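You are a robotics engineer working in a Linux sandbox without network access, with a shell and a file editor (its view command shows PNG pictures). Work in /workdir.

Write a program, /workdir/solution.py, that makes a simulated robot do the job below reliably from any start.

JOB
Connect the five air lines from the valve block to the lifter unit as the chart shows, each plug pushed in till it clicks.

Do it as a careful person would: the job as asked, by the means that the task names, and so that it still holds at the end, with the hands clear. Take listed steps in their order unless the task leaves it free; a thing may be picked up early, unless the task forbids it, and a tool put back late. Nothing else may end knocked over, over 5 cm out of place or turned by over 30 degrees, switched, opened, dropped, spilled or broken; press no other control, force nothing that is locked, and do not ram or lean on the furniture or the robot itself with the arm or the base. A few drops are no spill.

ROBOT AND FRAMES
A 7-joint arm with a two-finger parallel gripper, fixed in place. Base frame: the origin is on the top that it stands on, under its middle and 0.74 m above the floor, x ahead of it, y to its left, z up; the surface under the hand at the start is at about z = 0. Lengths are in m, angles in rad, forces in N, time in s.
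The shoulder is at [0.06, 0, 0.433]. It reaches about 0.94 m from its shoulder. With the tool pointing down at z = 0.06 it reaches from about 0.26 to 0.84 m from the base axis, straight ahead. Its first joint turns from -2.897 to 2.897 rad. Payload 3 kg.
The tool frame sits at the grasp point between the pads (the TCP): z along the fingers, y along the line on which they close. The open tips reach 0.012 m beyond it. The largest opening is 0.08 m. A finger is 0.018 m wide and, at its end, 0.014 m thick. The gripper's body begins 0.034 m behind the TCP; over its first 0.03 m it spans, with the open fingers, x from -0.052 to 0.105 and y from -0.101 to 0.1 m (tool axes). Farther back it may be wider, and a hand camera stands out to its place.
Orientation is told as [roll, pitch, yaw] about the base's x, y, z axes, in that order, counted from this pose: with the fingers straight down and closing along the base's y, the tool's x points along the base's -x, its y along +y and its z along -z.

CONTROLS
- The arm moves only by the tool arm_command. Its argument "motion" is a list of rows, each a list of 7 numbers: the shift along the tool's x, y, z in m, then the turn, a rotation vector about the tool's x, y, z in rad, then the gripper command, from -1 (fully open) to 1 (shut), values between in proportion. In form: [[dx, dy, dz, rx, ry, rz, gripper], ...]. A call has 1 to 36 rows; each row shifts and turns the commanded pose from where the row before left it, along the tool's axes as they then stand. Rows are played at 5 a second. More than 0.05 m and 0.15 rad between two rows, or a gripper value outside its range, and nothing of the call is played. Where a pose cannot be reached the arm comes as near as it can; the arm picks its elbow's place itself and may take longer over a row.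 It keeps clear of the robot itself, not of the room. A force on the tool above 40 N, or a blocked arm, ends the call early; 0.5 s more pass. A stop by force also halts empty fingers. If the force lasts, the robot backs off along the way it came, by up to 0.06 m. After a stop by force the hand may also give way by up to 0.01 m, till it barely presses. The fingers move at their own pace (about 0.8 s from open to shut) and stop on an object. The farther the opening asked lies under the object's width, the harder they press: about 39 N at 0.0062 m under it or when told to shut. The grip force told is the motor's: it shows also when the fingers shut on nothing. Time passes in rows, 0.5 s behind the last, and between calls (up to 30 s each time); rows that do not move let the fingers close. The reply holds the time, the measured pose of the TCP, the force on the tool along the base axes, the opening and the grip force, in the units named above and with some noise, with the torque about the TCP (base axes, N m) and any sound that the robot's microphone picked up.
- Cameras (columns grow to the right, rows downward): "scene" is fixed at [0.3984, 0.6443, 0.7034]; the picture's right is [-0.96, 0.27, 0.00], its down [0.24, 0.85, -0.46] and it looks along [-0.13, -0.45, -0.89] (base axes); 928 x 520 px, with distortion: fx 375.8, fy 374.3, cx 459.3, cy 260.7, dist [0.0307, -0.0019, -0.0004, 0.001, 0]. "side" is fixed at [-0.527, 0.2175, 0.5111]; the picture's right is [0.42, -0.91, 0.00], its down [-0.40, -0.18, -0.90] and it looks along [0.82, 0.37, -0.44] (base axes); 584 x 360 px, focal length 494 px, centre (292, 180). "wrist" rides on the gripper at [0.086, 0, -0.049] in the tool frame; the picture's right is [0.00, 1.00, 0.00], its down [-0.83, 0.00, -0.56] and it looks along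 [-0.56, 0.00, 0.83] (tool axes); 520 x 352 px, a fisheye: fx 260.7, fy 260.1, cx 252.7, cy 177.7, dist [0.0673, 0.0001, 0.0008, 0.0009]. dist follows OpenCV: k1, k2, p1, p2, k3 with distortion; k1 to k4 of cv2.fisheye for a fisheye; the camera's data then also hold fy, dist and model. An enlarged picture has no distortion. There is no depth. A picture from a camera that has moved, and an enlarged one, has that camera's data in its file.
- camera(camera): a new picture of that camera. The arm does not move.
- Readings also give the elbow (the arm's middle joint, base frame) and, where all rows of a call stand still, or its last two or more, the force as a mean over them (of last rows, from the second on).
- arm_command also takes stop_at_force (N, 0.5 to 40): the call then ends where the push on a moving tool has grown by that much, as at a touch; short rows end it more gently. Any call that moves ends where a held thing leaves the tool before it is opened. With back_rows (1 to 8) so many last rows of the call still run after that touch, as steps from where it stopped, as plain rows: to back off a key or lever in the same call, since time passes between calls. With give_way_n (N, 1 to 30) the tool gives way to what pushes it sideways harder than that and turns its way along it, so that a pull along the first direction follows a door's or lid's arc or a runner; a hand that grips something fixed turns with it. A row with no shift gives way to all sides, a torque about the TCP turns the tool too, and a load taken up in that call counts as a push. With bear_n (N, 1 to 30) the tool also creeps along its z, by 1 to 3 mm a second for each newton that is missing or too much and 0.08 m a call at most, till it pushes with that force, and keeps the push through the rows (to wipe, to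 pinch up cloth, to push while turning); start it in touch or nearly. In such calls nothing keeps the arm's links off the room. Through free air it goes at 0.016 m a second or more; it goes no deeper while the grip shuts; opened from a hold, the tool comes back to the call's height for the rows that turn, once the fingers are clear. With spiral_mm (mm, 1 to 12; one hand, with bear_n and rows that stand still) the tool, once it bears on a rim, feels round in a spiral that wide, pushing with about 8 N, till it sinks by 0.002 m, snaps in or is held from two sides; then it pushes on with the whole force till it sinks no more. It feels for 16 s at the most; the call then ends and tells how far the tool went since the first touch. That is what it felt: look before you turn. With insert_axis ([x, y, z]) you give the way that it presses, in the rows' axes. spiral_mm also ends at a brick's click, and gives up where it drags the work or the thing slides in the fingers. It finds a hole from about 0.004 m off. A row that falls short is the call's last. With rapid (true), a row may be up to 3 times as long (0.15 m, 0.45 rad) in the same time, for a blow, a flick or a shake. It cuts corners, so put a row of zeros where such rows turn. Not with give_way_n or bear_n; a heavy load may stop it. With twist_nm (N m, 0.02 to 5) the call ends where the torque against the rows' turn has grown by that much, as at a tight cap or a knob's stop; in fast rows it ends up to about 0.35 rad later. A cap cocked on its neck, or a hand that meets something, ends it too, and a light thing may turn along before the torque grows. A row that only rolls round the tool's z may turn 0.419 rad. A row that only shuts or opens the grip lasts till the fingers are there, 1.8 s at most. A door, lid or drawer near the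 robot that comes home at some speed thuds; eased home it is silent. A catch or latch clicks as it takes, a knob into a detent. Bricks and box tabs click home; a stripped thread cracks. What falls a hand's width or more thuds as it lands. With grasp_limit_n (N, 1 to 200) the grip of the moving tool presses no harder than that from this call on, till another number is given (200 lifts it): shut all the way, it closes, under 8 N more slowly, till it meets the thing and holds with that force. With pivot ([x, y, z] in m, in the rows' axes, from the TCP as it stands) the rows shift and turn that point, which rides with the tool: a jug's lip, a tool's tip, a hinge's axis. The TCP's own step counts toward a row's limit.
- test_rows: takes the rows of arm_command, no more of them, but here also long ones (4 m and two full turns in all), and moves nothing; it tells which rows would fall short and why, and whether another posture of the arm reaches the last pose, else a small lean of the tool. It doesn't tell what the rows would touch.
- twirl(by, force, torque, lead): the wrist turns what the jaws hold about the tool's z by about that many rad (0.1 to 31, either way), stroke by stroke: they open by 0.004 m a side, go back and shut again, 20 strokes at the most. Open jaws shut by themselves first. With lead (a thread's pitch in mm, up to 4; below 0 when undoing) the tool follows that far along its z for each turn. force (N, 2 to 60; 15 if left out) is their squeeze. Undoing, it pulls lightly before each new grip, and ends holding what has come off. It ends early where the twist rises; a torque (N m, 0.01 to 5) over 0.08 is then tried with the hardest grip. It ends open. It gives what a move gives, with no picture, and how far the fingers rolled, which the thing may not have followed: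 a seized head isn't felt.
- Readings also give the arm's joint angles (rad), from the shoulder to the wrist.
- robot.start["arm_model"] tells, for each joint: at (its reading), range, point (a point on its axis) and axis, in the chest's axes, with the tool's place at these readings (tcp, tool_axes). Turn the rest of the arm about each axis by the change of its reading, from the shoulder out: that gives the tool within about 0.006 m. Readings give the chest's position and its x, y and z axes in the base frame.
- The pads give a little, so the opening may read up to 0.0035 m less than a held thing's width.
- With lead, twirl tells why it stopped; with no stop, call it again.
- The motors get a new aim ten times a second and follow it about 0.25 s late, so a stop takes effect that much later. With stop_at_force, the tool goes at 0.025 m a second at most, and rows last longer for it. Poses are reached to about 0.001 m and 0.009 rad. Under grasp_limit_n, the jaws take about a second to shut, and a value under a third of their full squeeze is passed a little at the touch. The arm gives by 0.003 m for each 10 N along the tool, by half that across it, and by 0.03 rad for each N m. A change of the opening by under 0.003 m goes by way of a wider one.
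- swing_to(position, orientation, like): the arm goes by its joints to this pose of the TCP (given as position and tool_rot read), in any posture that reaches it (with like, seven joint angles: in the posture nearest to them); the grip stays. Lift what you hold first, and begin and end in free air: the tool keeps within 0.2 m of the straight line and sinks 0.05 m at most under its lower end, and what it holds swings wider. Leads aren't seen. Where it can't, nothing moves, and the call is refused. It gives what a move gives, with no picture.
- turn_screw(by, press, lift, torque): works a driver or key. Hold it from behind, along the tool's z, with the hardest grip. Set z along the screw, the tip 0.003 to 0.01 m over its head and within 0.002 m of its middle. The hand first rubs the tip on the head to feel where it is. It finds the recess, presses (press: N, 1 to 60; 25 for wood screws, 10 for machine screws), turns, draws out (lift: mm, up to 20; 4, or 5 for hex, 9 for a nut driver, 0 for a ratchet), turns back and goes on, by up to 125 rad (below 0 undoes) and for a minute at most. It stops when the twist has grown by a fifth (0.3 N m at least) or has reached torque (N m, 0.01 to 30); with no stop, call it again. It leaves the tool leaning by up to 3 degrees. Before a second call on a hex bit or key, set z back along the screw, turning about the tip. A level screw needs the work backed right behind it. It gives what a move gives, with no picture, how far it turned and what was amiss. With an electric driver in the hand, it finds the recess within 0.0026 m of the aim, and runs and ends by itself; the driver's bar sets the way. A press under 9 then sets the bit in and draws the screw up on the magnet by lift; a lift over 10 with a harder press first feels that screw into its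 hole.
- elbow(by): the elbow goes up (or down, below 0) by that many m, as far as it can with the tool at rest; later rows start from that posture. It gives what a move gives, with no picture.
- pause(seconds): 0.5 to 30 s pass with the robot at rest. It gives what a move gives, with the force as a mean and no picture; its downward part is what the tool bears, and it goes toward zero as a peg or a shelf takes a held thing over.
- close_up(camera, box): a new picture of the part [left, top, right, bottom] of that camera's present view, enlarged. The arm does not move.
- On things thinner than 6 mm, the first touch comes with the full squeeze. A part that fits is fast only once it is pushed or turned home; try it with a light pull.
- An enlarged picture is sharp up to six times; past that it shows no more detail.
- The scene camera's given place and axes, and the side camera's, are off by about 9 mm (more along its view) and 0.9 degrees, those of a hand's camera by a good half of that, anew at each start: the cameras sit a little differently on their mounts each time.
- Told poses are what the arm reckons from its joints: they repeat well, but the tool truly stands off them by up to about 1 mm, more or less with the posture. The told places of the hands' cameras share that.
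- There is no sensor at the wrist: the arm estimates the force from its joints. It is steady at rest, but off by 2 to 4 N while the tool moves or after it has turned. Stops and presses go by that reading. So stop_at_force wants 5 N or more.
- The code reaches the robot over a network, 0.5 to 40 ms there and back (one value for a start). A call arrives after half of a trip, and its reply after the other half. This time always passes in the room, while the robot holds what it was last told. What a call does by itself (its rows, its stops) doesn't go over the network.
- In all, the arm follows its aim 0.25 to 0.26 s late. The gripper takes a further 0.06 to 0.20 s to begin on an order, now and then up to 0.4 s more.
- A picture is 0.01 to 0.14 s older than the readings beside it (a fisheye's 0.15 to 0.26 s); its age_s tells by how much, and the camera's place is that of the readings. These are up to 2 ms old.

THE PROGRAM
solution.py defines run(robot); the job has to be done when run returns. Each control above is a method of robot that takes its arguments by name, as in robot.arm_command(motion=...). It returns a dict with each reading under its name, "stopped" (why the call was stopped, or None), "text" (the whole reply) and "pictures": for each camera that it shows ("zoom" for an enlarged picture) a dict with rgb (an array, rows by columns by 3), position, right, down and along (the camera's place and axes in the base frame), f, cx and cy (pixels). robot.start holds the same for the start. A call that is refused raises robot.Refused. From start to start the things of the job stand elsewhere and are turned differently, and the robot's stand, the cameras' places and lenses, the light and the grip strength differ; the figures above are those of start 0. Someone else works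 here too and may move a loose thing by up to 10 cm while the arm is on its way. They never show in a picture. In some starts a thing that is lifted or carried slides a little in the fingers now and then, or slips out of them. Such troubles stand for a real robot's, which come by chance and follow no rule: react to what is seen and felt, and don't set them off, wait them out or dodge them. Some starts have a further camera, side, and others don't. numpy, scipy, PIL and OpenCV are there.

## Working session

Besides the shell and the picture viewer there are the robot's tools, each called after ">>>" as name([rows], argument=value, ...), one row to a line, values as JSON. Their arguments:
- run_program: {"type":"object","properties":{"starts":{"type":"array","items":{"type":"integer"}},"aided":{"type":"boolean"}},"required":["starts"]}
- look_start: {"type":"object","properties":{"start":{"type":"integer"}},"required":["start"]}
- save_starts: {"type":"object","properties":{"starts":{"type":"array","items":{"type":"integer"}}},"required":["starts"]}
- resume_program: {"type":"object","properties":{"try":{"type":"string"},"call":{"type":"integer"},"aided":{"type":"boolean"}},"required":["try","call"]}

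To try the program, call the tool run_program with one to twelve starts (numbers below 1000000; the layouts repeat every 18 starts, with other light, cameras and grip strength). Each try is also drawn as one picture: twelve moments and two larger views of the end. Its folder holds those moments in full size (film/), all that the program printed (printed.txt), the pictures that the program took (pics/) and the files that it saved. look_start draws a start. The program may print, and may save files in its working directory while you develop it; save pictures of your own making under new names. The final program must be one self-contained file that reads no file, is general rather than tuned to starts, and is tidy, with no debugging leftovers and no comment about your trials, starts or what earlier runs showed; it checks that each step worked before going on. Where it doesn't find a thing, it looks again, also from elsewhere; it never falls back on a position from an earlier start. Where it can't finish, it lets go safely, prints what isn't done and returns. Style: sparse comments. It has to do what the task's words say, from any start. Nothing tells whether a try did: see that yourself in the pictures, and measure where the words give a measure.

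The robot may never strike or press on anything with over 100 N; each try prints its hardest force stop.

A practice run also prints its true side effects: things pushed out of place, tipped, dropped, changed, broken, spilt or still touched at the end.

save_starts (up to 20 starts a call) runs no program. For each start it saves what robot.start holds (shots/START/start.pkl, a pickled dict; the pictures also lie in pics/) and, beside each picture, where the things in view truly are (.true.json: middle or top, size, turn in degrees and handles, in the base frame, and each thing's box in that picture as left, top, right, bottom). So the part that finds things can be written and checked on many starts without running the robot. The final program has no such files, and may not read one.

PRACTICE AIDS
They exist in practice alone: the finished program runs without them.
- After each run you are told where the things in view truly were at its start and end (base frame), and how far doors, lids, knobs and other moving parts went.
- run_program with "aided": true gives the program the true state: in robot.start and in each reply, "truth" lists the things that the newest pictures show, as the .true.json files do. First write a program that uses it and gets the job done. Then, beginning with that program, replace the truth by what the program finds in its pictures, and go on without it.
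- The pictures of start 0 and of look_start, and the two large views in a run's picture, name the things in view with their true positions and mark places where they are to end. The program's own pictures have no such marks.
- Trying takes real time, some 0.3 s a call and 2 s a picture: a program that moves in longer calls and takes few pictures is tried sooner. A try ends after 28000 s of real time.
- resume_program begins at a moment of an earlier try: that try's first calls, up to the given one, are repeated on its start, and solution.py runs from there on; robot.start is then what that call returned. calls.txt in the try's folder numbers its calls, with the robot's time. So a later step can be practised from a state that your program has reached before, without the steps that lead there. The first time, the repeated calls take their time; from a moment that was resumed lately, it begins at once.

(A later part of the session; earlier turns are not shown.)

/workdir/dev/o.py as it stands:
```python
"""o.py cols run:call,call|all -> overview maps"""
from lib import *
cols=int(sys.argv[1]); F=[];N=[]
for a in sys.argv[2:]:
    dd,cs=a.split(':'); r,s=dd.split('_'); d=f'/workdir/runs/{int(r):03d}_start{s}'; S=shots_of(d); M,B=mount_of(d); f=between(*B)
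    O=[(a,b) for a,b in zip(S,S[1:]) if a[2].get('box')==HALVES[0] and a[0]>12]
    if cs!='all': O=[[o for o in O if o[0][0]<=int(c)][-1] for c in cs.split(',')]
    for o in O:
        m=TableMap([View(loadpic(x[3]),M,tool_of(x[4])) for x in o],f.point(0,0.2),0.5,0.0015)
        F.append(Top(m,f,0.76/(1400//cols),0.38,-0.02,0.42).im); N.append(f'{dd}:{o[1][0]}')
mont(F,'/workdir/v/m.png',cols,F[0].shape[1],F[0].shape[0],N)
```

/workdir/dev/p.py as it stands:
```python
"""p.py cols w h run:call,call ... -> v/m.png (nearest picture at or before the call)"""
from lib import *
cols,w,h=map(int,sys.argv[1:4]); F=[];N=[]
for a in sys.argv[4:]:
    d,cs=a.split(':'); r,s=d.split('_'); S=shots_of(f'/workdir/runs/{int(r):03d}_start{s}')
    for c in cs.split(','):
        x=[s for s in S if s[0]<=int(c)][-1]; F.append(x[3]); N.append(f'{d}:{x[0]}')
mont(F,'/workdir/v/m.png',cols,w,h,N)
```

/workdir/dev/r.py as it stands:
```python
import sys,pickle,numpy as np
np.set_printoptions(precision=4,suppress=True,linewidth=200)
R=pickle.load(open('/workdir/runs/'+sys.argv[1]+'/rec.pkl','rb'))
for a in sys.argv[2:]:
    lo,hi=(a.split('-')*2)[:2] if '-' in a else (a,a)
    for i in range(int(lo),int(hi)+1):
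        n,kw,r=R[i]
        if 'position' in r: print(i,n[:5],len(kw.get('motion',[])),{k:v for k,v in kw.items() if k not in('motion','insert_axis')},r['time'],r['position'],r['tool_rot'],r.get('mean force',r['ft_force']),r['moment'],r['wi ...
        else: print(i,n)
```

>>> run_program(starts=[19,20,21,22,24,28,32,33])

```text
start 19: the program ran to its end; ended at 537 s after 314 calls; force stops 0; side effects: none; picture: runs/017_start19/film.png
truly, at the start (base frame, m): red air line middle [0.497, 0.32, 0.003]; red plug middle [0.569, 0.224, 0.008], turned -157.0 degrees; red plug middle [0.514, 0.201, 0.008], turned -157.0 degrees; blue air line middle [0.37, 0.282, 0.004]; blue plug middle [0.364, 0.157, 0.008], turned 146.0 degrees; blue plug middle [0.315, 0.191, 0.008], turned 146.0 degrees; yellow air line middle [0.729, 0.313, 0.004]; yellow plug middle [0.814, 0.23, 0.008], turned -149.0 degrees; yellow plug middle [0.763, 0.199, 0.008], turned -149.0 degrees; black air line middle [0.388, 0.349, 0.003]; black plug middle [0.453, 0.248, 0.008], turned -162.0 degrees; black plug middle [0.396, 0.229, 0.008], turned -162.0 degrees; green air line middle [0.671, 0.334, 0.004]; green plug middle [0.707, 0.219, 0.008], turned -179.0 degrees; green plug middle [0.647, 0.218, 0.008], turned -178.0 degrees; air line chart middle [0.456, -0.137, 0.133], turned -175.0 degrees
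truly, at the end (base frame, m): red air line middle [0.609, 0.193, 0.02]; red plug middle [0.765, 0.114, 0.042], turned -180.0 degrees; red plug middle [0.455, 0.114, 0.042], turned 180.0 degrees; blue air line middle [0.595, 0.21, 0.023]; blue plug middle [0.725, 0.114, 0.042], turned 180.0 degrees; blue plug middle [0.495, 0.114, 0.042], turned 180.0 degrees; yellow air line middle [0.53, 0.192, 0.02]; yellow plug middle [0.685, 0.114, 0.042], turned -180.0 degrees; yellow plug middle [0.375, 0.114, 0.042], turned 180.0 degrees; black air line middle [0.491, 0.193, 0.037]; black plug middle [0.645, 0.114, 0.042], turned -180.0 degrees; black plug middle [0.335, 0.114, 0.042], turned 0.0 degrees; green air line middle [0.512, 0.219, 0.02]; green plug middle [0.415, 0.114, 0.042], turned 0.0 degrees; green plug middle [0.605, 0.114, 0.042], turned 0.0 degrees; air line chart middle [0.456, -0.137, 0.133], turned -175.0 degrees
All five air lines are connected.

start 20: the program ran to its end; ended at 524 s after 289 calls; force stops 0; side effects: none; picture: runs/017_start20/film.png
truly, at the start (base frame, m): red air line middle [0.434, 0.334, 0.004]; red plug middle [0.521, 0.253, 0.007], turned -151.0 degrees; red plug middle [0.47, 0.218, 0.007], turned -149.0 degrees; blue air line middle [0.321, 0.43, 0.003]; blue plug middle [0.339, 0.312, 0.008], turned 175.0 degrees; blue plug middle [0.28, 0.318, 0.008], turned 174.0 degrees; yellow air line middle [0.735, 0.315, 0.003]; yellow plug middle [0.731, 0.196, 0.008], turned 164.0 degrees; yellow plug middle [0.674, 0.212, 0.008], turned 164.0 degrees; black air line middle [0.391, 0.359, 0.004]; black plug middle [0.414, 0.242, 0.008], turned 179.0 degrees; black plug middle [0.355, 0.245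, 0.008], turned 179.0 degrees; green air line middle [0.585, 0.325, 0.003]; green plug middle [0.629, 0.213, 0.008], turned -173.0 degrees; green plug middle [0.569, 0.206, 0.008], turned -173.0 degrees
truly, at the end (base frame, m): red air line middle [0.559, 0.244, 0.021]; red plug middle [0.715, 0.164, 0.042], turned -179.0 degrees; red plug middle [0.405, 0.164, 0.042], turned 179.0 degrees; blue air line middle [0.552, 0.263, 0.024]; blue plug middle [0.675, 0.164, 0.042], turned -10.0 degrees; blue plug middle [0.445, 0.164, 0.042], turned -179.0 degrees; yellow air line middle [0.48, 0.244, 0.026]; yellow plug middle [0.635, 0.164, 0.042], turned -180.0 degrees; yellow plug middle [0.325, 0.164, 0.042], turned 180.0 degrees; black air line middle [0.439, 0.245, 0.029]; black plug middle [0.285, 0.164, 0.043], turned 0.0 degrees; black plug middle [0.595, 0.164, 0.042], turned 0.0 degrees; green air line middle [0.46, 0.269, 0.018]; green plug middle [0.555, 0.164, 0.042], turned -179.0 degrees; green plug middle [0.365, 0.164, 0.042], turned 180.0 degrees; air line chart middle [0.469, -0.063, 0.133], turned -177.0 degrees
All five air lines are connected.

start 21: the program ran to its end; ended at 402 s after 252 calls; force stops 0; side effects: none; picture: runs/017_start21/film.png
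truly, at the start (base frame, m): red air line middle [0.544, 0.328, 0.003]; red plug middle [0.587, 0.216, 0.008], turned -173.0 degrees; red plug middle [0.527, 0.209, 0.008], turned -173.0 degrees; blue air line middle [0.329, 0.388, 0.003]; blue plug middle [0.364, 0.274, 0.008], turned -177.0 degrees; blue plug middle [0.305, 0.271, 0.008], turned -177.0 degrees; yellow air line middle [0.773, 0.301, 0.003]; yellow plug middle [0.829, 0.195, 0.008], turned -166.0 degrees; yellow plug middle [0.771, 0.181, 0.008], turned -166.0 degrees; black air line middle [0.456, 0.373, 0.003]; black plug middle [0.48, 0.255, 0.008], turned 177.0 degrees; black plug middle [0.42, 0.258, 0.008], turned 177.0 degrees; green air line middle [0.65, 0.302, 0.003]; green plug middle [0.693, 0.19, 0.008], turned -174.0 degrees; green plug middle [0.633, 0.183, 0.008], turned -174.0 degrees
truly, at the end (base frame, m): red air line middle [0.61, 0.193, 0.02]; red plug middle [0.765, 0.114, 0.042], turned -180.0 degrees; red plug middle [0.455, 0.114, 0.042], turned 180.0 degrees; blue air line middle [0.608, 0.213, 0.02]; blue plug middle [0.725, 0.114, 0.043], turned -180.0 degrees; blue plug middle [0.495, 0.114, 0.042], turned 180.0 degrees; yellow air line middle [0.529, 0.192, 0.021]; yellow plug middle [0.685, 0.114, 0.042], turned -180.0 degrees; yellow plug middle [0.375, 0.114, 0.042], turned -180.0 degrees; black air line middle [0.489, 0.192, 0.021]; black plug middle [0.645, 0.114, 0.042], turned -180.0 degrees; black plug middle [0.335, 0.114, 0.042], turned -179.0 degrees; green air line middle [0.516, 0.217, 0.027]; green plug middle [0.415, 0.114, 0.042], turned -180.0 degrees; green plug middle [0.605, 0.114, 0.042], turned 0.0 degrees; air line chart middle [0.448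, -0.134, 0.133], turned 175.0 degrees
All five air lines are connected.

start 22: the program ran to its end; ended at 466 s after 285 calls; force stops 1, the hardest at 40 N; side effects: none; picture: runs/017_start22/film.png
truly, at the start (base frame, m): red air line middle [0.124, 0.569, 0.005]; red plug middle [0.232, 0.511, 0.007], turned -133.0 degrees; red plug middle [0.188, 0.471, 0.007], turned -131.0 degrees; blue air line middle [-0.096, 0.449, 0.003]; blue plug middle [0.024, 0.451, 0.008], turned -104.0 degrees; blue plug middle [0.01, 0.393, 0.008], turned -104.0 degrees; yellow air line middle [0.243, 0.72, 0.006]; yellow plug middle [0.359, 0.696, 0.007], turned -114.0 degrees; yellow plug middle [0.336, 0.641, 0.007], turned -123.0 degrees; black air line middle [0.086, 0.498, 0.004]; black plug middle [0.176, 0.426, 0.007], turned -144.0 degrees; black plug middle [0.136, 0.386, 0.008], turned -142.0 degrees; green air line middle [0.246, 0.7, 0.003]; green plug middle [0.302, 0.587, 0.008], turned -167.0 degrees; green plug middle [0.237, 0.586, 0.008], turned -163.0 degrees; air line chart middle [0.464, 0.286, 0.133], turned -139.0 degrees
truly, at the end (base frame, m): red air line middle [0.261, 0.534, 0.022]; red plug middle [0.425, 0.586, 0.042], turned -135.0 degrees; red plug middle [0.206, 0.367, 0.042], turned -135.0 degrees; blue air line middle [0.241, 0.544, 0.023]; blue plug middle [0.397, 0.558, 0.042], turned 49.0 degrees; blue plug middle [0.234, 0.395, 0.042], turned -135.0 degrees; yellow air line middle [0.203, 0.475, 0.021]; yellow plug middle [0.368, 0.53, 0.042], turned -135.0 degrees; yellow plug middle [0.149, 0.31, 0.042], turned -135.0 degrees; black air line middle [0.173, 0.444, 0.022]; black plug middle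 [0.121, 0.282, 0.042], turned 45.0 degrees; black plug middle [0.34, 0.501, 0.042], turned 45.0 degrees; green air line middle [0.169, 0.479, 0.02]; green plug middle [0.312, 0.473, 0.042], turned -135.0 degrees; green plug middle [0.177, 0.339, 0.042], turned -134.0 degrees; air line chart middle [0.464, 0.286, 0.133], turned -139.0 degrees
All five air lines are connected.

start 24: the program ran to its end; ended at 457 s after 272 calls; force stops 0; side effects: none; picture: runs/017_start24/film.png
truly, at the start (base frame, m): red air line middle [0.625, -0.168, 0.005]; red plug middle [0.548, -0.264, 0.007], turned 132.0 degrees; red plug middle [0.517, -0.213, 0.007], turned 129.0 degrees; blue air line middle [0.431, -0.027, 0.003]; blue plug middle [0.35, -0.116, 0.008], turned 123.0 degrees; blue plug middle [0.317, -0.066, 0.008], turned 123.0 degrees; yellow air line middle [0.75, -0.248, 0.004]; yellow plug middle [0.675, -0.342, 0.008], turned 128.0 degrees; yellow plug middle [0.639, -0.294, 0.008], turned 126.0 degrees; black air line middle [0.562, -0.121, 0.003]; black plug middle [0.459, -0.179, 0.008], turned 108.0 degrees; black plug middle [0.441, -0.122, 0.008], turned 104.0 degrees; green air line middle [0.722, -0.344, 0.003]; green plug middle [0.629, -0.42, 0.008], turned 115.0 degrees; green plug middle [0.604, -0.365, 0.008], turned 115.0 degrees
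truly, at the end (base frame, m): red air line middle [0.567, -0.294, 0.02]; red plug middle [0.621, -0.46, 0.042], turned 136.0 degrees; red plug middle [0.402, -0.241, 0.042], turned 135.0 degrees; blue air line middle [0.58, -0.277, 0.021]; blue plug middle [0.593, -0.432, 0.042], turned 136.0 degrees; blue plug middle [0.431, -0.269, 0.042], turned 135.0 degrees; yellow air line middle [0.511, -0.237, 0.022]; yellow plug middle [0.565, -0.404, 0.042], turned 135.0 degrees; yellow plug middle [0.346, -0.185, 0.042], turned 135.0 degrees; black air line middle [0.483, -0.21, 0.02]; black plug middle [0.537, -0.375, 0.042], turned 135.0 degrees; black plug middle [0.318, -0.156, 0.042], turned 135.0 degrees; green air line middle [0.515, -0.205, 0.019]; green plug middle [0.508, -0.347, 0.042], turned 135.0 degrees; green plug middle [0.374, -0.213, 0.042], turned 135.0 degrees; air line chart middle [0.292, -0.477, 0.133], turned 139.0 degrees
All five air lines are connected.

start 28: the program ran to its end; ended at 437 s after 276 calls; force stops 0; side effects: none; picture: runs/017_start28/film.png
truly, at the start (base frame, m): red air line middle [0.095, 0.648, 0.003]; red plug middle [0.212, 0.622, 0.008], turned -116.0 degrees; red plug middle [0.186, 0.569, 0.008], turned -117.0 degrees; blue air line middle [-0.04, 0.386, 0.003]; blue plug middle [0.063, 0.333, 0.008], turned -131.0 degrees; blue plug middle [0.032, 0.288, 0.008], turned -132.0 degrees; yellow air line middle [0.275, 0.725, 0.003]; yellow plug middle [0.383, 0.674, 0.008], turned -130.0 degrees; yellow plug middle [0.344, 0.628, 0.008], turned -130.0 degrees; black air line middle [0.047, 0.494, 0.005]; black plug middle [0.15, 0.451, 0.007], turned 73.0 degrees; black plug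 middle [0.101, 0.393, 0.008], turned 25.0 degrees; green air line middle [0.21, 0.634, 0.003]; green plug middle [0.306, 0.585, 0.008], turned -116.0 degrees; green plug middle [0.28, 0.531, 0.008], turned -116.0 degrees; air line chart middle [0.491, 0.332, 0.133], turned -142.0 degrees
truly, at the end (base frame, m): red air line middle [0.257, 0.533, 0.026]; red plug middle [0.425, 0.586, 0.042], turned -135.0 degrees; red plug middle [0.205, 0.367, 0.042], turned -135.0 degrees; blue air line middle [0.243, 0.546, 0.022]; blue plug middle [0.396, 0.558, 0.042], turned -134.0 degrees; blue plug middle [0.234, 0.395, 0.043], turned -135.0 degrees; yellow air line middle [0.202, 0.477, 0.025]; yellow plug middle [0.368, 0.53, 0.042], turned -135.0 degrees; yellow plug middle [0.149, 0.311, 0.042], turned -135.0 degrees; black air line middle [0.174, 0.446, 0.021]; black plug middle [0.121, 0.282, 0.042], turned 45.0 degrees; black plug middle [0.34, 0.501, 0.042], turned 46.0 degrees; green air line middle [0.18, 0.487, 0.018]; green plug middle [0.312, 0.473, 0.042], turned -135.0 degrees; green plug middle [0.177, 0.339, 0.042], turned -135.0 degrees; air line chart middle [0.491, 0.332, 0.133], turned -142.0 degrees
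All five air lines are connected.

start 32: the program ran to its end; ended at 411 s after 252 calls; force stops 0; side effects: none; picture: runs/017_start32/film.png
truly, at the start (base frame, m): red air line middle [0.485, 0.402, 0.003]; red plug middle [0.53, 0.291, 0.008], turned -172.0 degrees; red plug middle [0.471, 0.283, 0.008], turned -172.0 degrees; blue air line middle [0.275, 0.386, 0.003]; blue plug middle [0.277, 0.264, 0.008], turned 171.0 degrees; blue plug middle [0.221, 0.282, 0.008], turned 167.0 degrees; yellow air line middle [0.734, 0.332, 0.003]; yellow plug middle [0.819, 0.247, 0.008], turned -149.0 degrees; yellow plug middle [0.767, 0.217, 0.008], turned -149.0 degrees; black air line middle [0.344, 0.409, 0.005]; black plug middle [0.39, 0.291, 0.007], turned -169.0 degrees; black plug middle [0.324, 0.296, 0.007], turned -176.0 degrees; green air line middle [0.576, 0.423, 0.003]; green plug middle [0.636, 0.319, 0.008], turned -165.0 degrees; green plug middle [0.578, 0.304, 0.008], turned -165.0 degrees
truly, at the end (base frame, m): red air line middle [0.559, 0.293, 0.021]; red plug middle [0.715, 0.214, 0.042], turned -179.0 degrees; red plug middle [0.405, 0.214, 0.042], turned -180.0 degrees; blue air line middle [0.558, 0.314, 0.021]; blue plug middle [0.675, 0.214, 0.042], turned -180.0 degrees; blue plug middle [0.445, 0.214, 0.043], turned 180.0 degrees; yellow air line middle [0.479, 0.295, 0.026]; yellow plug middle [0.635, 0.214, 0.042], turned -179.0 degrees; yellow plug middle [0.325, 0.214, 0.042], turned 180.0 degrees; black air line middle [0.44, 0.293, 0.021]; black plug middle [0.595, 0.214, 0.042], turned -179.0 degrees; black plug middle [0.285, 0.214, 0.042], turned -180.0 degrees; green air line middle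 [0.459, 0.319, 0.018]; green plug middle [0.555, 0.214, 0.042], turned -180.0 degrees; green plug middle [0.365, 0.214, 0.042], turned -180.0 degrees; air line chart middle [0.503, -0.022, 0.133], turned -177.0 degrees
All five air lines are connected.

start 33: the program ran to its end; ended at 376 s after 239 calls; force stops 0; side effects: none; picture: runs/017_start33/film.png
truly, at the start (base frame, m): red air line middle [0.459, 0.356, 0.003]; red plug middle [0.52, 0.253, 0.008], turned -164.0 degrees; red plug middle [0.463, 0.236, 0.008], turned -164.0 degrees; blue air line middle [0.322, 0.45, 0.003]; blue plug middle [0.386, 0.348, 0.008], turned -162.0 degrees; blue plug middle [0.329, 0.33, 0.008], turned -162.0 degrees; yellow air line middle [0.735, 0.326, 0.003]; yellow plug middle [0.768, 0.211, 0.008], turned -179.0 degrees; yellow plug middle [0.709, 0.209, 0.008], turned -179.0 degrees; black air line middle [0.379, 0.328, 0.003]; black plug middle [0.42, 0.216, 0.008], turned -174.0 degrees; black plug middle [0.361, 0.21, 0.008], turned -174.0 degrees; green air line middle [0.661, 0.399, 0.003]; green plug middle [0.692, 0.283, 0.008], turned -180.0 degrees; green plug middle [0.632, 0.283, 0.008], turned -180.0 degrees; air line chart middle [0.435, -0.057, 0.133], turned 173.0 degrees
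truly, at the end (base frame, m): red air line middle [0.559, 0.243, 0.021]; red plug middle [0.715, 0.164, 0.042], turned -179.0 degrees; red plug middle [0.405, 0.164, 0.042], turned 180.0 degrees; blue air line middle [0.557, 0.264, 0.021]; blue plug middle [0.675, 0.164, 0.042], turned -179.0 degrees; blue plug middle [0.445, 0.164, 0.042], turned -180.0 degrees; yellow air line middle [0.479, 0.245, 0.026]; yellow plug middle [0.635, 0.164, 0.042], turned -180.0 degrees; yellow plug middle [0.325, 0.164, 0.042], turned 180.0 degrees; black air line middle [0.44, 0.243, 0.021]; black plug middle [0.595, 0.164, 0.042], turned -180.0 degrees; black plug middle [0.285, 0.164, 0.042], turned 180.0 degrees; green air line middle [0.459, 0.269, 0.018]; green plug middle [0.555, 0.164, 0.042], turned -180.0 degrees; green plug middle [0.365, 0.164, 0.042], turned 180.0 degrees; air line chart middle [0.435, -0.057, 0.133], turned 173.0 degrees
All five air lines are connected.
```

```bash
cd /workdir && cp -r src /tmp/src_017 && python dev/s.py 17
```

```text
== 19 <rbkgy> 21:redB ok <rbykg> 42:red1 [50: 9: the held thing left the tool] **50:red it slipped out of the fingers** <rygbk> 55:red1 ok 74:yelD ok 95:yel3 ok M M 122:greC B(plug) ~gre^ 138:greC ok 160:gre5 ok 180:bluA ok 203:blu2 ok 222:blaE B(plug) ~bla^ 240:blaE B(plug) ~bla 256:blaE ok 277:bla4 **286:black it sits badly in the fingers** 294:bla4 ok END 536s real s 856.6
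== 20 <rkgyb> 21:redB ok <rbkgy> 42:red1 ok <gybk> 61:greC B(line) ~gre 74:greC ok 95:gre5 ok 114:yelD B(plug) ~yel 129:yelD ok 150:yel3 **159:yellow it sits badly in the fingers** 167:yel3 ok 187:bluA ok 210:blu2 ok 229:blaE B(plug) ~bla^ 246:blaE ok 269:bla4 ok END 524s real s 852.3
== 21 <rkgyb> 21:redB ok 42:red1 ok <gybk> 61:greC B(line) ~gre <ybkg> 74:yelD ok 95:yel3 ok 114:bluA ok 135:blu2 ok 154:blaE ok 175:bla4 ok 194:greC B(plug) ~gre^ 210:greC ok 231:gre5 ok END 402s real s 619.7
== 22 <rkygb> 21:redB ok 42:red1 B(plug) ~red^ M 62:red1 B(plug) ~red^ M 82:red1 ok 101:blaE B(plug) ~bla^ 117:blaE ok 143:bla4 ok 162:yelD ok 183:yel3 ok 202:greC ok 224:gre5 ok 243:bluA [249: 1: F passed its limit at 40 N ] ok 265:blu2 ok END 466s real s 704.6
== 24 <rkygb> 21:redB ok 42:red1 ok 61:blaE ok 83:bla4 ok 102:yelD ok 123:yel3 ok 142:greC B(line) ~gre 155:greC ok 176:gre5 ok 195:bluA B(plug) ~blu 210:bluA ok 233:blu2 **243:blue it sits badly in the fingers** 251:blu2 ok END 457s real s 692.2
== 28 <kyrgb> 21:blaE ok 47:bla4 ok <gyrb> 66:greC B(line) ~gre 79:greC ok 100:gre5 ok 119:yelD ok 140:yel3 B(plug) ~red 156:yel3 B(plug) ~red^ 172:yel3 ok 192:redB ok 213:red1 ok 233:bluA ok 256:blu2 ok END 437s real s 635.3
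== 32 <rkgyb> 21:redB ok 42:red1 ok 61:blaE ok 82:bla4 ok 101:greC B(line) ~gre 114:greC ok 135:gre5 ok 155:yelD B(reached) ~yel 168:yelD ok 189:yel3 ok 208:bluA ok 232:blu2 ok END 410s real s 593.9
== 33 <rkgyb> 21:redB ok 42:red1 ok 61:blaE ok 82:bla4 ok 102:greC ok 123:gre5 ok 142:yelD B(plug) ~yel 157:yelD ok 178:yel3 ok 197:bluA ok 218:blu2 ok END 376s real s 544.7
```

View /workdir/runs/017_start19/film.png

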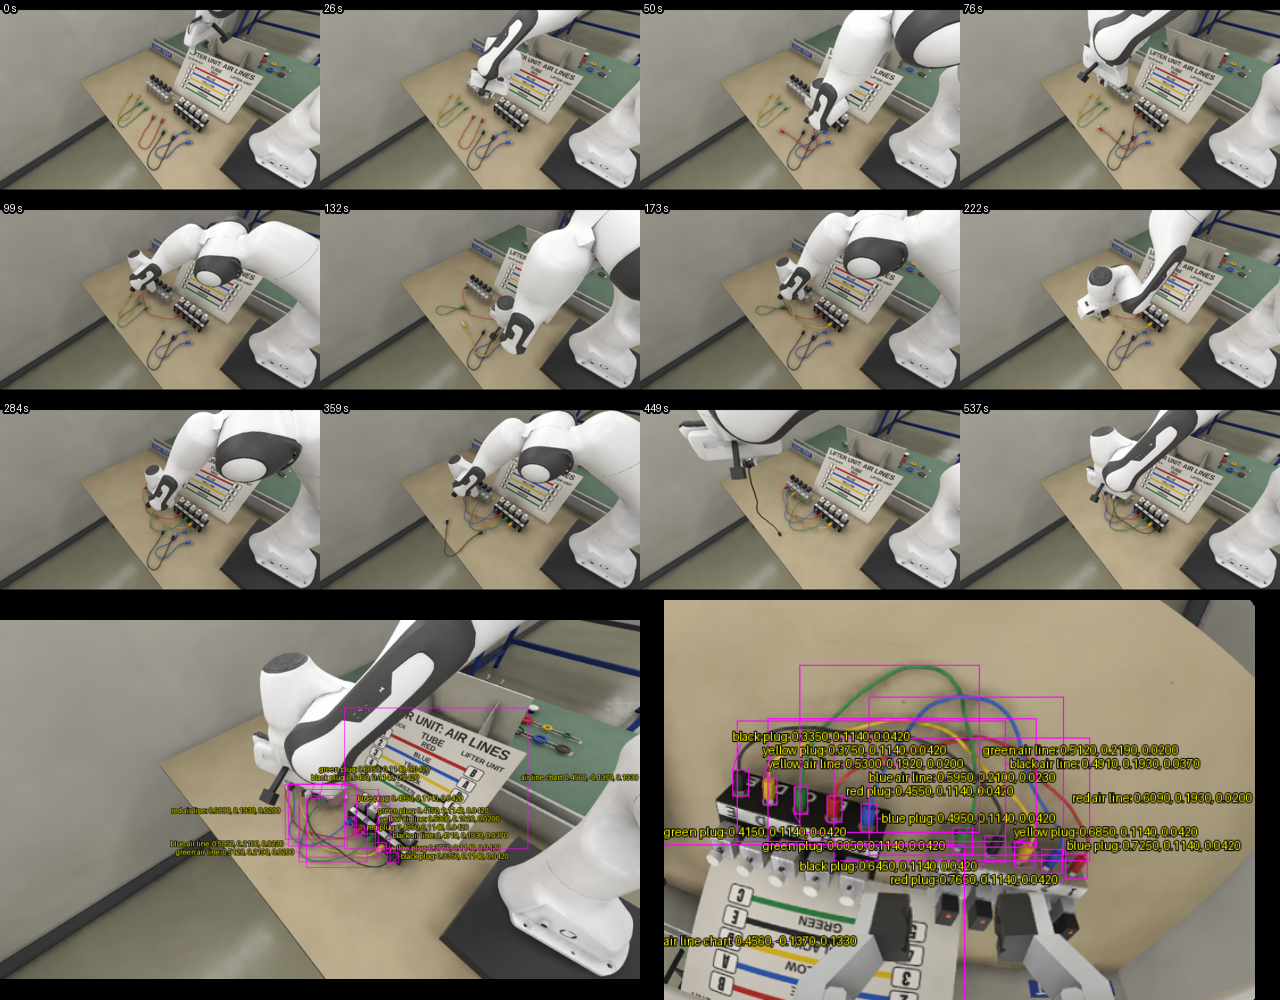

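```bash
cd /workdir && python dev/r.py 017_start22 247-251; grep -h -B4 "sits badly" runs/017_start*/log.txt | cut -c1-200; grep -h "^\[24[3-9]\|^\[25[0-9]" runs/017_start22/log.txt | cut -c1-200; cd dev; python p.py 4 330 330 17_19:286,280 17_20:159,153 17_24:243,236 17_22:246
```

```text
247 arm_c 7 {} 397.8 [0.0002, 0.3931, 0.0349] [0.002, -0.215, -0.04] [-0.6, -0.7, 1.0] [0.29, 0.13, 0.01] 0.0289  
248 arm_c 7 {'stop_at_force': 14} 399.8 [0.0001, 0.3939, 0.0138] [0.0, -0.211, -0.04] [0.5, -0.8, 2.0] [0.06, -0.03, -0.05] 0.0289  
249 arm_c 3 {} 400.7 [0.0003, 0.3937, 0.014] [0.003, -0.213, -0.04] [0.66, -1.4, 4.51] [0.04, -0.19, -0.11] 0.0179 stopped in row 1: the force on the tool  
250 arm_c 4 {} 402.4 [0.0001, 0.3938, 0.0142] [0.003, -0.213, -0.04] [-0.91, -0.04, -1.28] [0.07, -0.27, -0.09] 0.0135  
251 arm_c 19 {} 406.7 [-0.0459, 0.551, 0.4799] [0.0, -0.213, 0.536] [-0.9, -0.9, -1.6] [0.03, -0.19, 0.03] 0.0135  
[277 475s] connect black 4
[280 479s] grasp 1.029  cost 0 [149.   0.] 0.029 0
[283 485s] took 0.014 0.7063 -0.19 -0.115
[286 490s] grip [-2.   1.8 -6. ] -9.02 0.5809  port [-0.2 -0.  -0.1] roll 0
[286 490s] FAILED black it sits badly in the fingers
--
[150 252s] connect yellow 3
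[153 257s] grasp 1.011  cost 0 [149.   0.] 0.029 0
[156 262s] took 0.0139 0.9063 -1.05 -0.154
[159 267s] grip [ 1.2 -2.1 -4.8] -7.228 0.5757  port [-0.2 -0.   0.1] roll 0
[159 267s] FAILED yellow it sits badly in the fingers
--
[233 399s] connect blue 2
[236 403s] grasp 1.006  cost 0.01782 [153.   0.] 0.029 0.1069
[240 409s] took 0.0134 1.706 3.21 -0.003
[243 414s] grip [  2.5  -0.2 -10.4] -22.06 0.4443  port [ 0.2 -0.  -0. ] roll 0
[243 414s] FAILED blue it sits badly in the fingers
[243 393s]   plug blue [0.154 0.182] 39.21 0.9361 80
[243 393s]   plug blue [0.222 0.172] 42.92 0.925 80
[243 393s] ===== order blue
[243 393s] connect blue A
[246 396s] grasp 1.035  cost 0.02337 [79.  0.] 0.029 0.1402
[249 401s]    > stopped in row 1: the force on the tool passed its limit at 40 N (the readings are from after the stop)
[250 402s] took 0.0135 -0.09368 -2.28 -0.271
[250 402s] landing [-0.15  0.23  0.  ] 0.1888
[252 412s] top [ 1.8   0.67 -0.72  1.16  0.24  1.36  1.1 ]
[255 419s] grip [0.5 1.3 0.5] 0.3973 0.5705  port [-0.  -0.   0.2] roll 0
[257 424s]    > the tool went since the first touch: [0.0058, -0.0059, 0.0003] | heard: snap | stopped in row 3: it sank and bears again, or is held from two sides
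[257 424s] pushed [ 0.1 -1.1  0.1] [ 2.3  7.6 -1.2]
```

View /workdir/v/m.png

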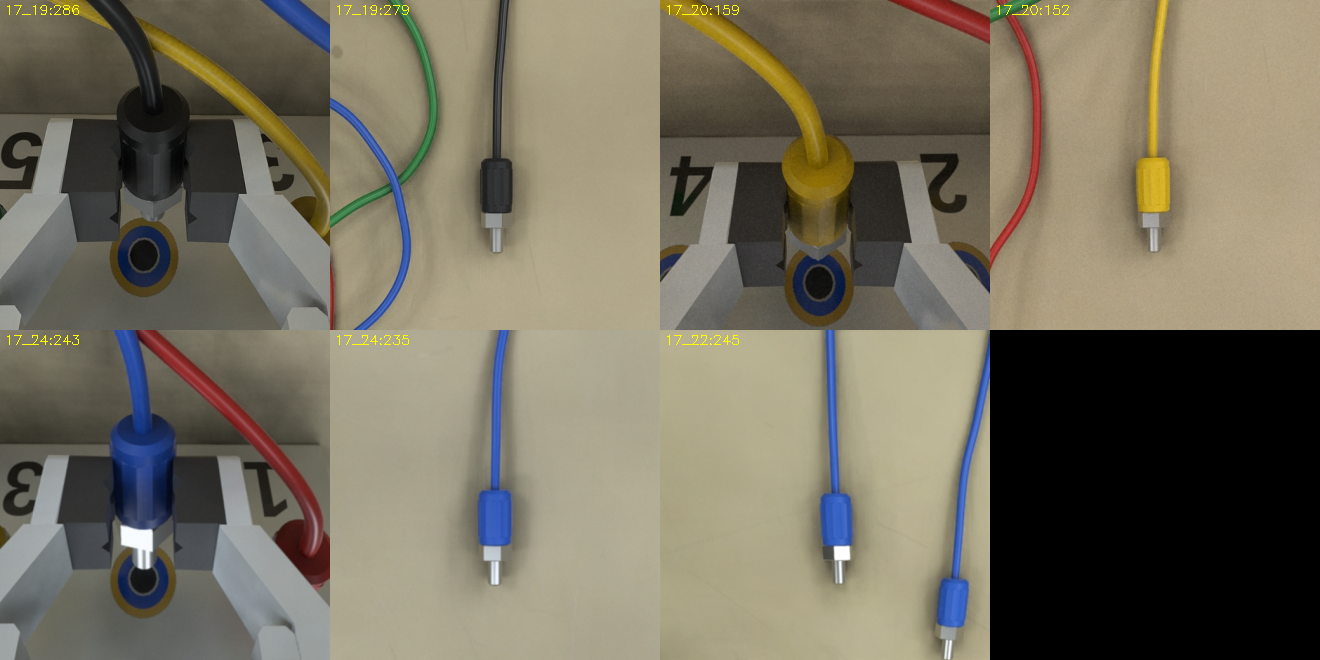

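```bash
cd /workdir/dev; python o.py 3 17_19:55,95,114,138,240,256 17_22:42,58,78; grep -h "^\[1[12][0-9] " ../runs/017_start19/log.txt | grep "green\|MISS" | cut -c1-140;  grep -h "^\[[4-8][0-9] " ../runs/017_start22/log.txt | grep "red\|MISS\|BLOCK" | cut -c1-140
```

```text
[114 178s]   plug green [-0.123  0.131] -13.78 0.658 80
[114 178s] MISSING plugs
[118 181s]   plug green [-0.123  0.129] -14.15 0.7228 80
[118 181s] MISSING plugs
[122 184s]   plug green [-0.123  0.129] -14.2 0.6491 80
[122 184s]   plug green [-0.091  0.122] -45.43 0.5058 80
[122 184s] ===== order green blue black
[122 184s] connect green C
[125 187s] shift green -18.37 [-0.146  0.218] [0. 0.] [229. -70.   0.] True
[42 58s]   plug red [0.002 0.199] 71.19 0.8903 80
[42 58s] ===== order red black yellow green blue
[42 58s] connect red 1
[44 62s] BLOCKED another line lies against its plug
[45 62s] shift red -3.917 [0.09  0.226] [0.095 0.03 ] [120.   0.   0.] True
[58 81s]   plug red [0.138 0.286] 123.2 0.8887 80
[58 81s] MISSING plugs
[62 85s]   plug red [0.137 0.286] 123.3 0.8918 80
[62 85s] ===== order red black yellow green blue
[62 85s] connect red 1
[64 90s] BLOCKED another line lies against its plug
[65 90s] shift red -14.04 [0.216 0.24 ] [ 0.047 -0.065] [148. 105.   0.] True
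[78 116s]   plug red [0.241 0.238] 156.9 0.9036 80
[78 116s] MISSING plugs
[82 120s]   plug red [0.241 0.238] 157.2 0.8955 80
[82 120s] ===== order red black yellow green blue
[82 120s] connect red 1
```

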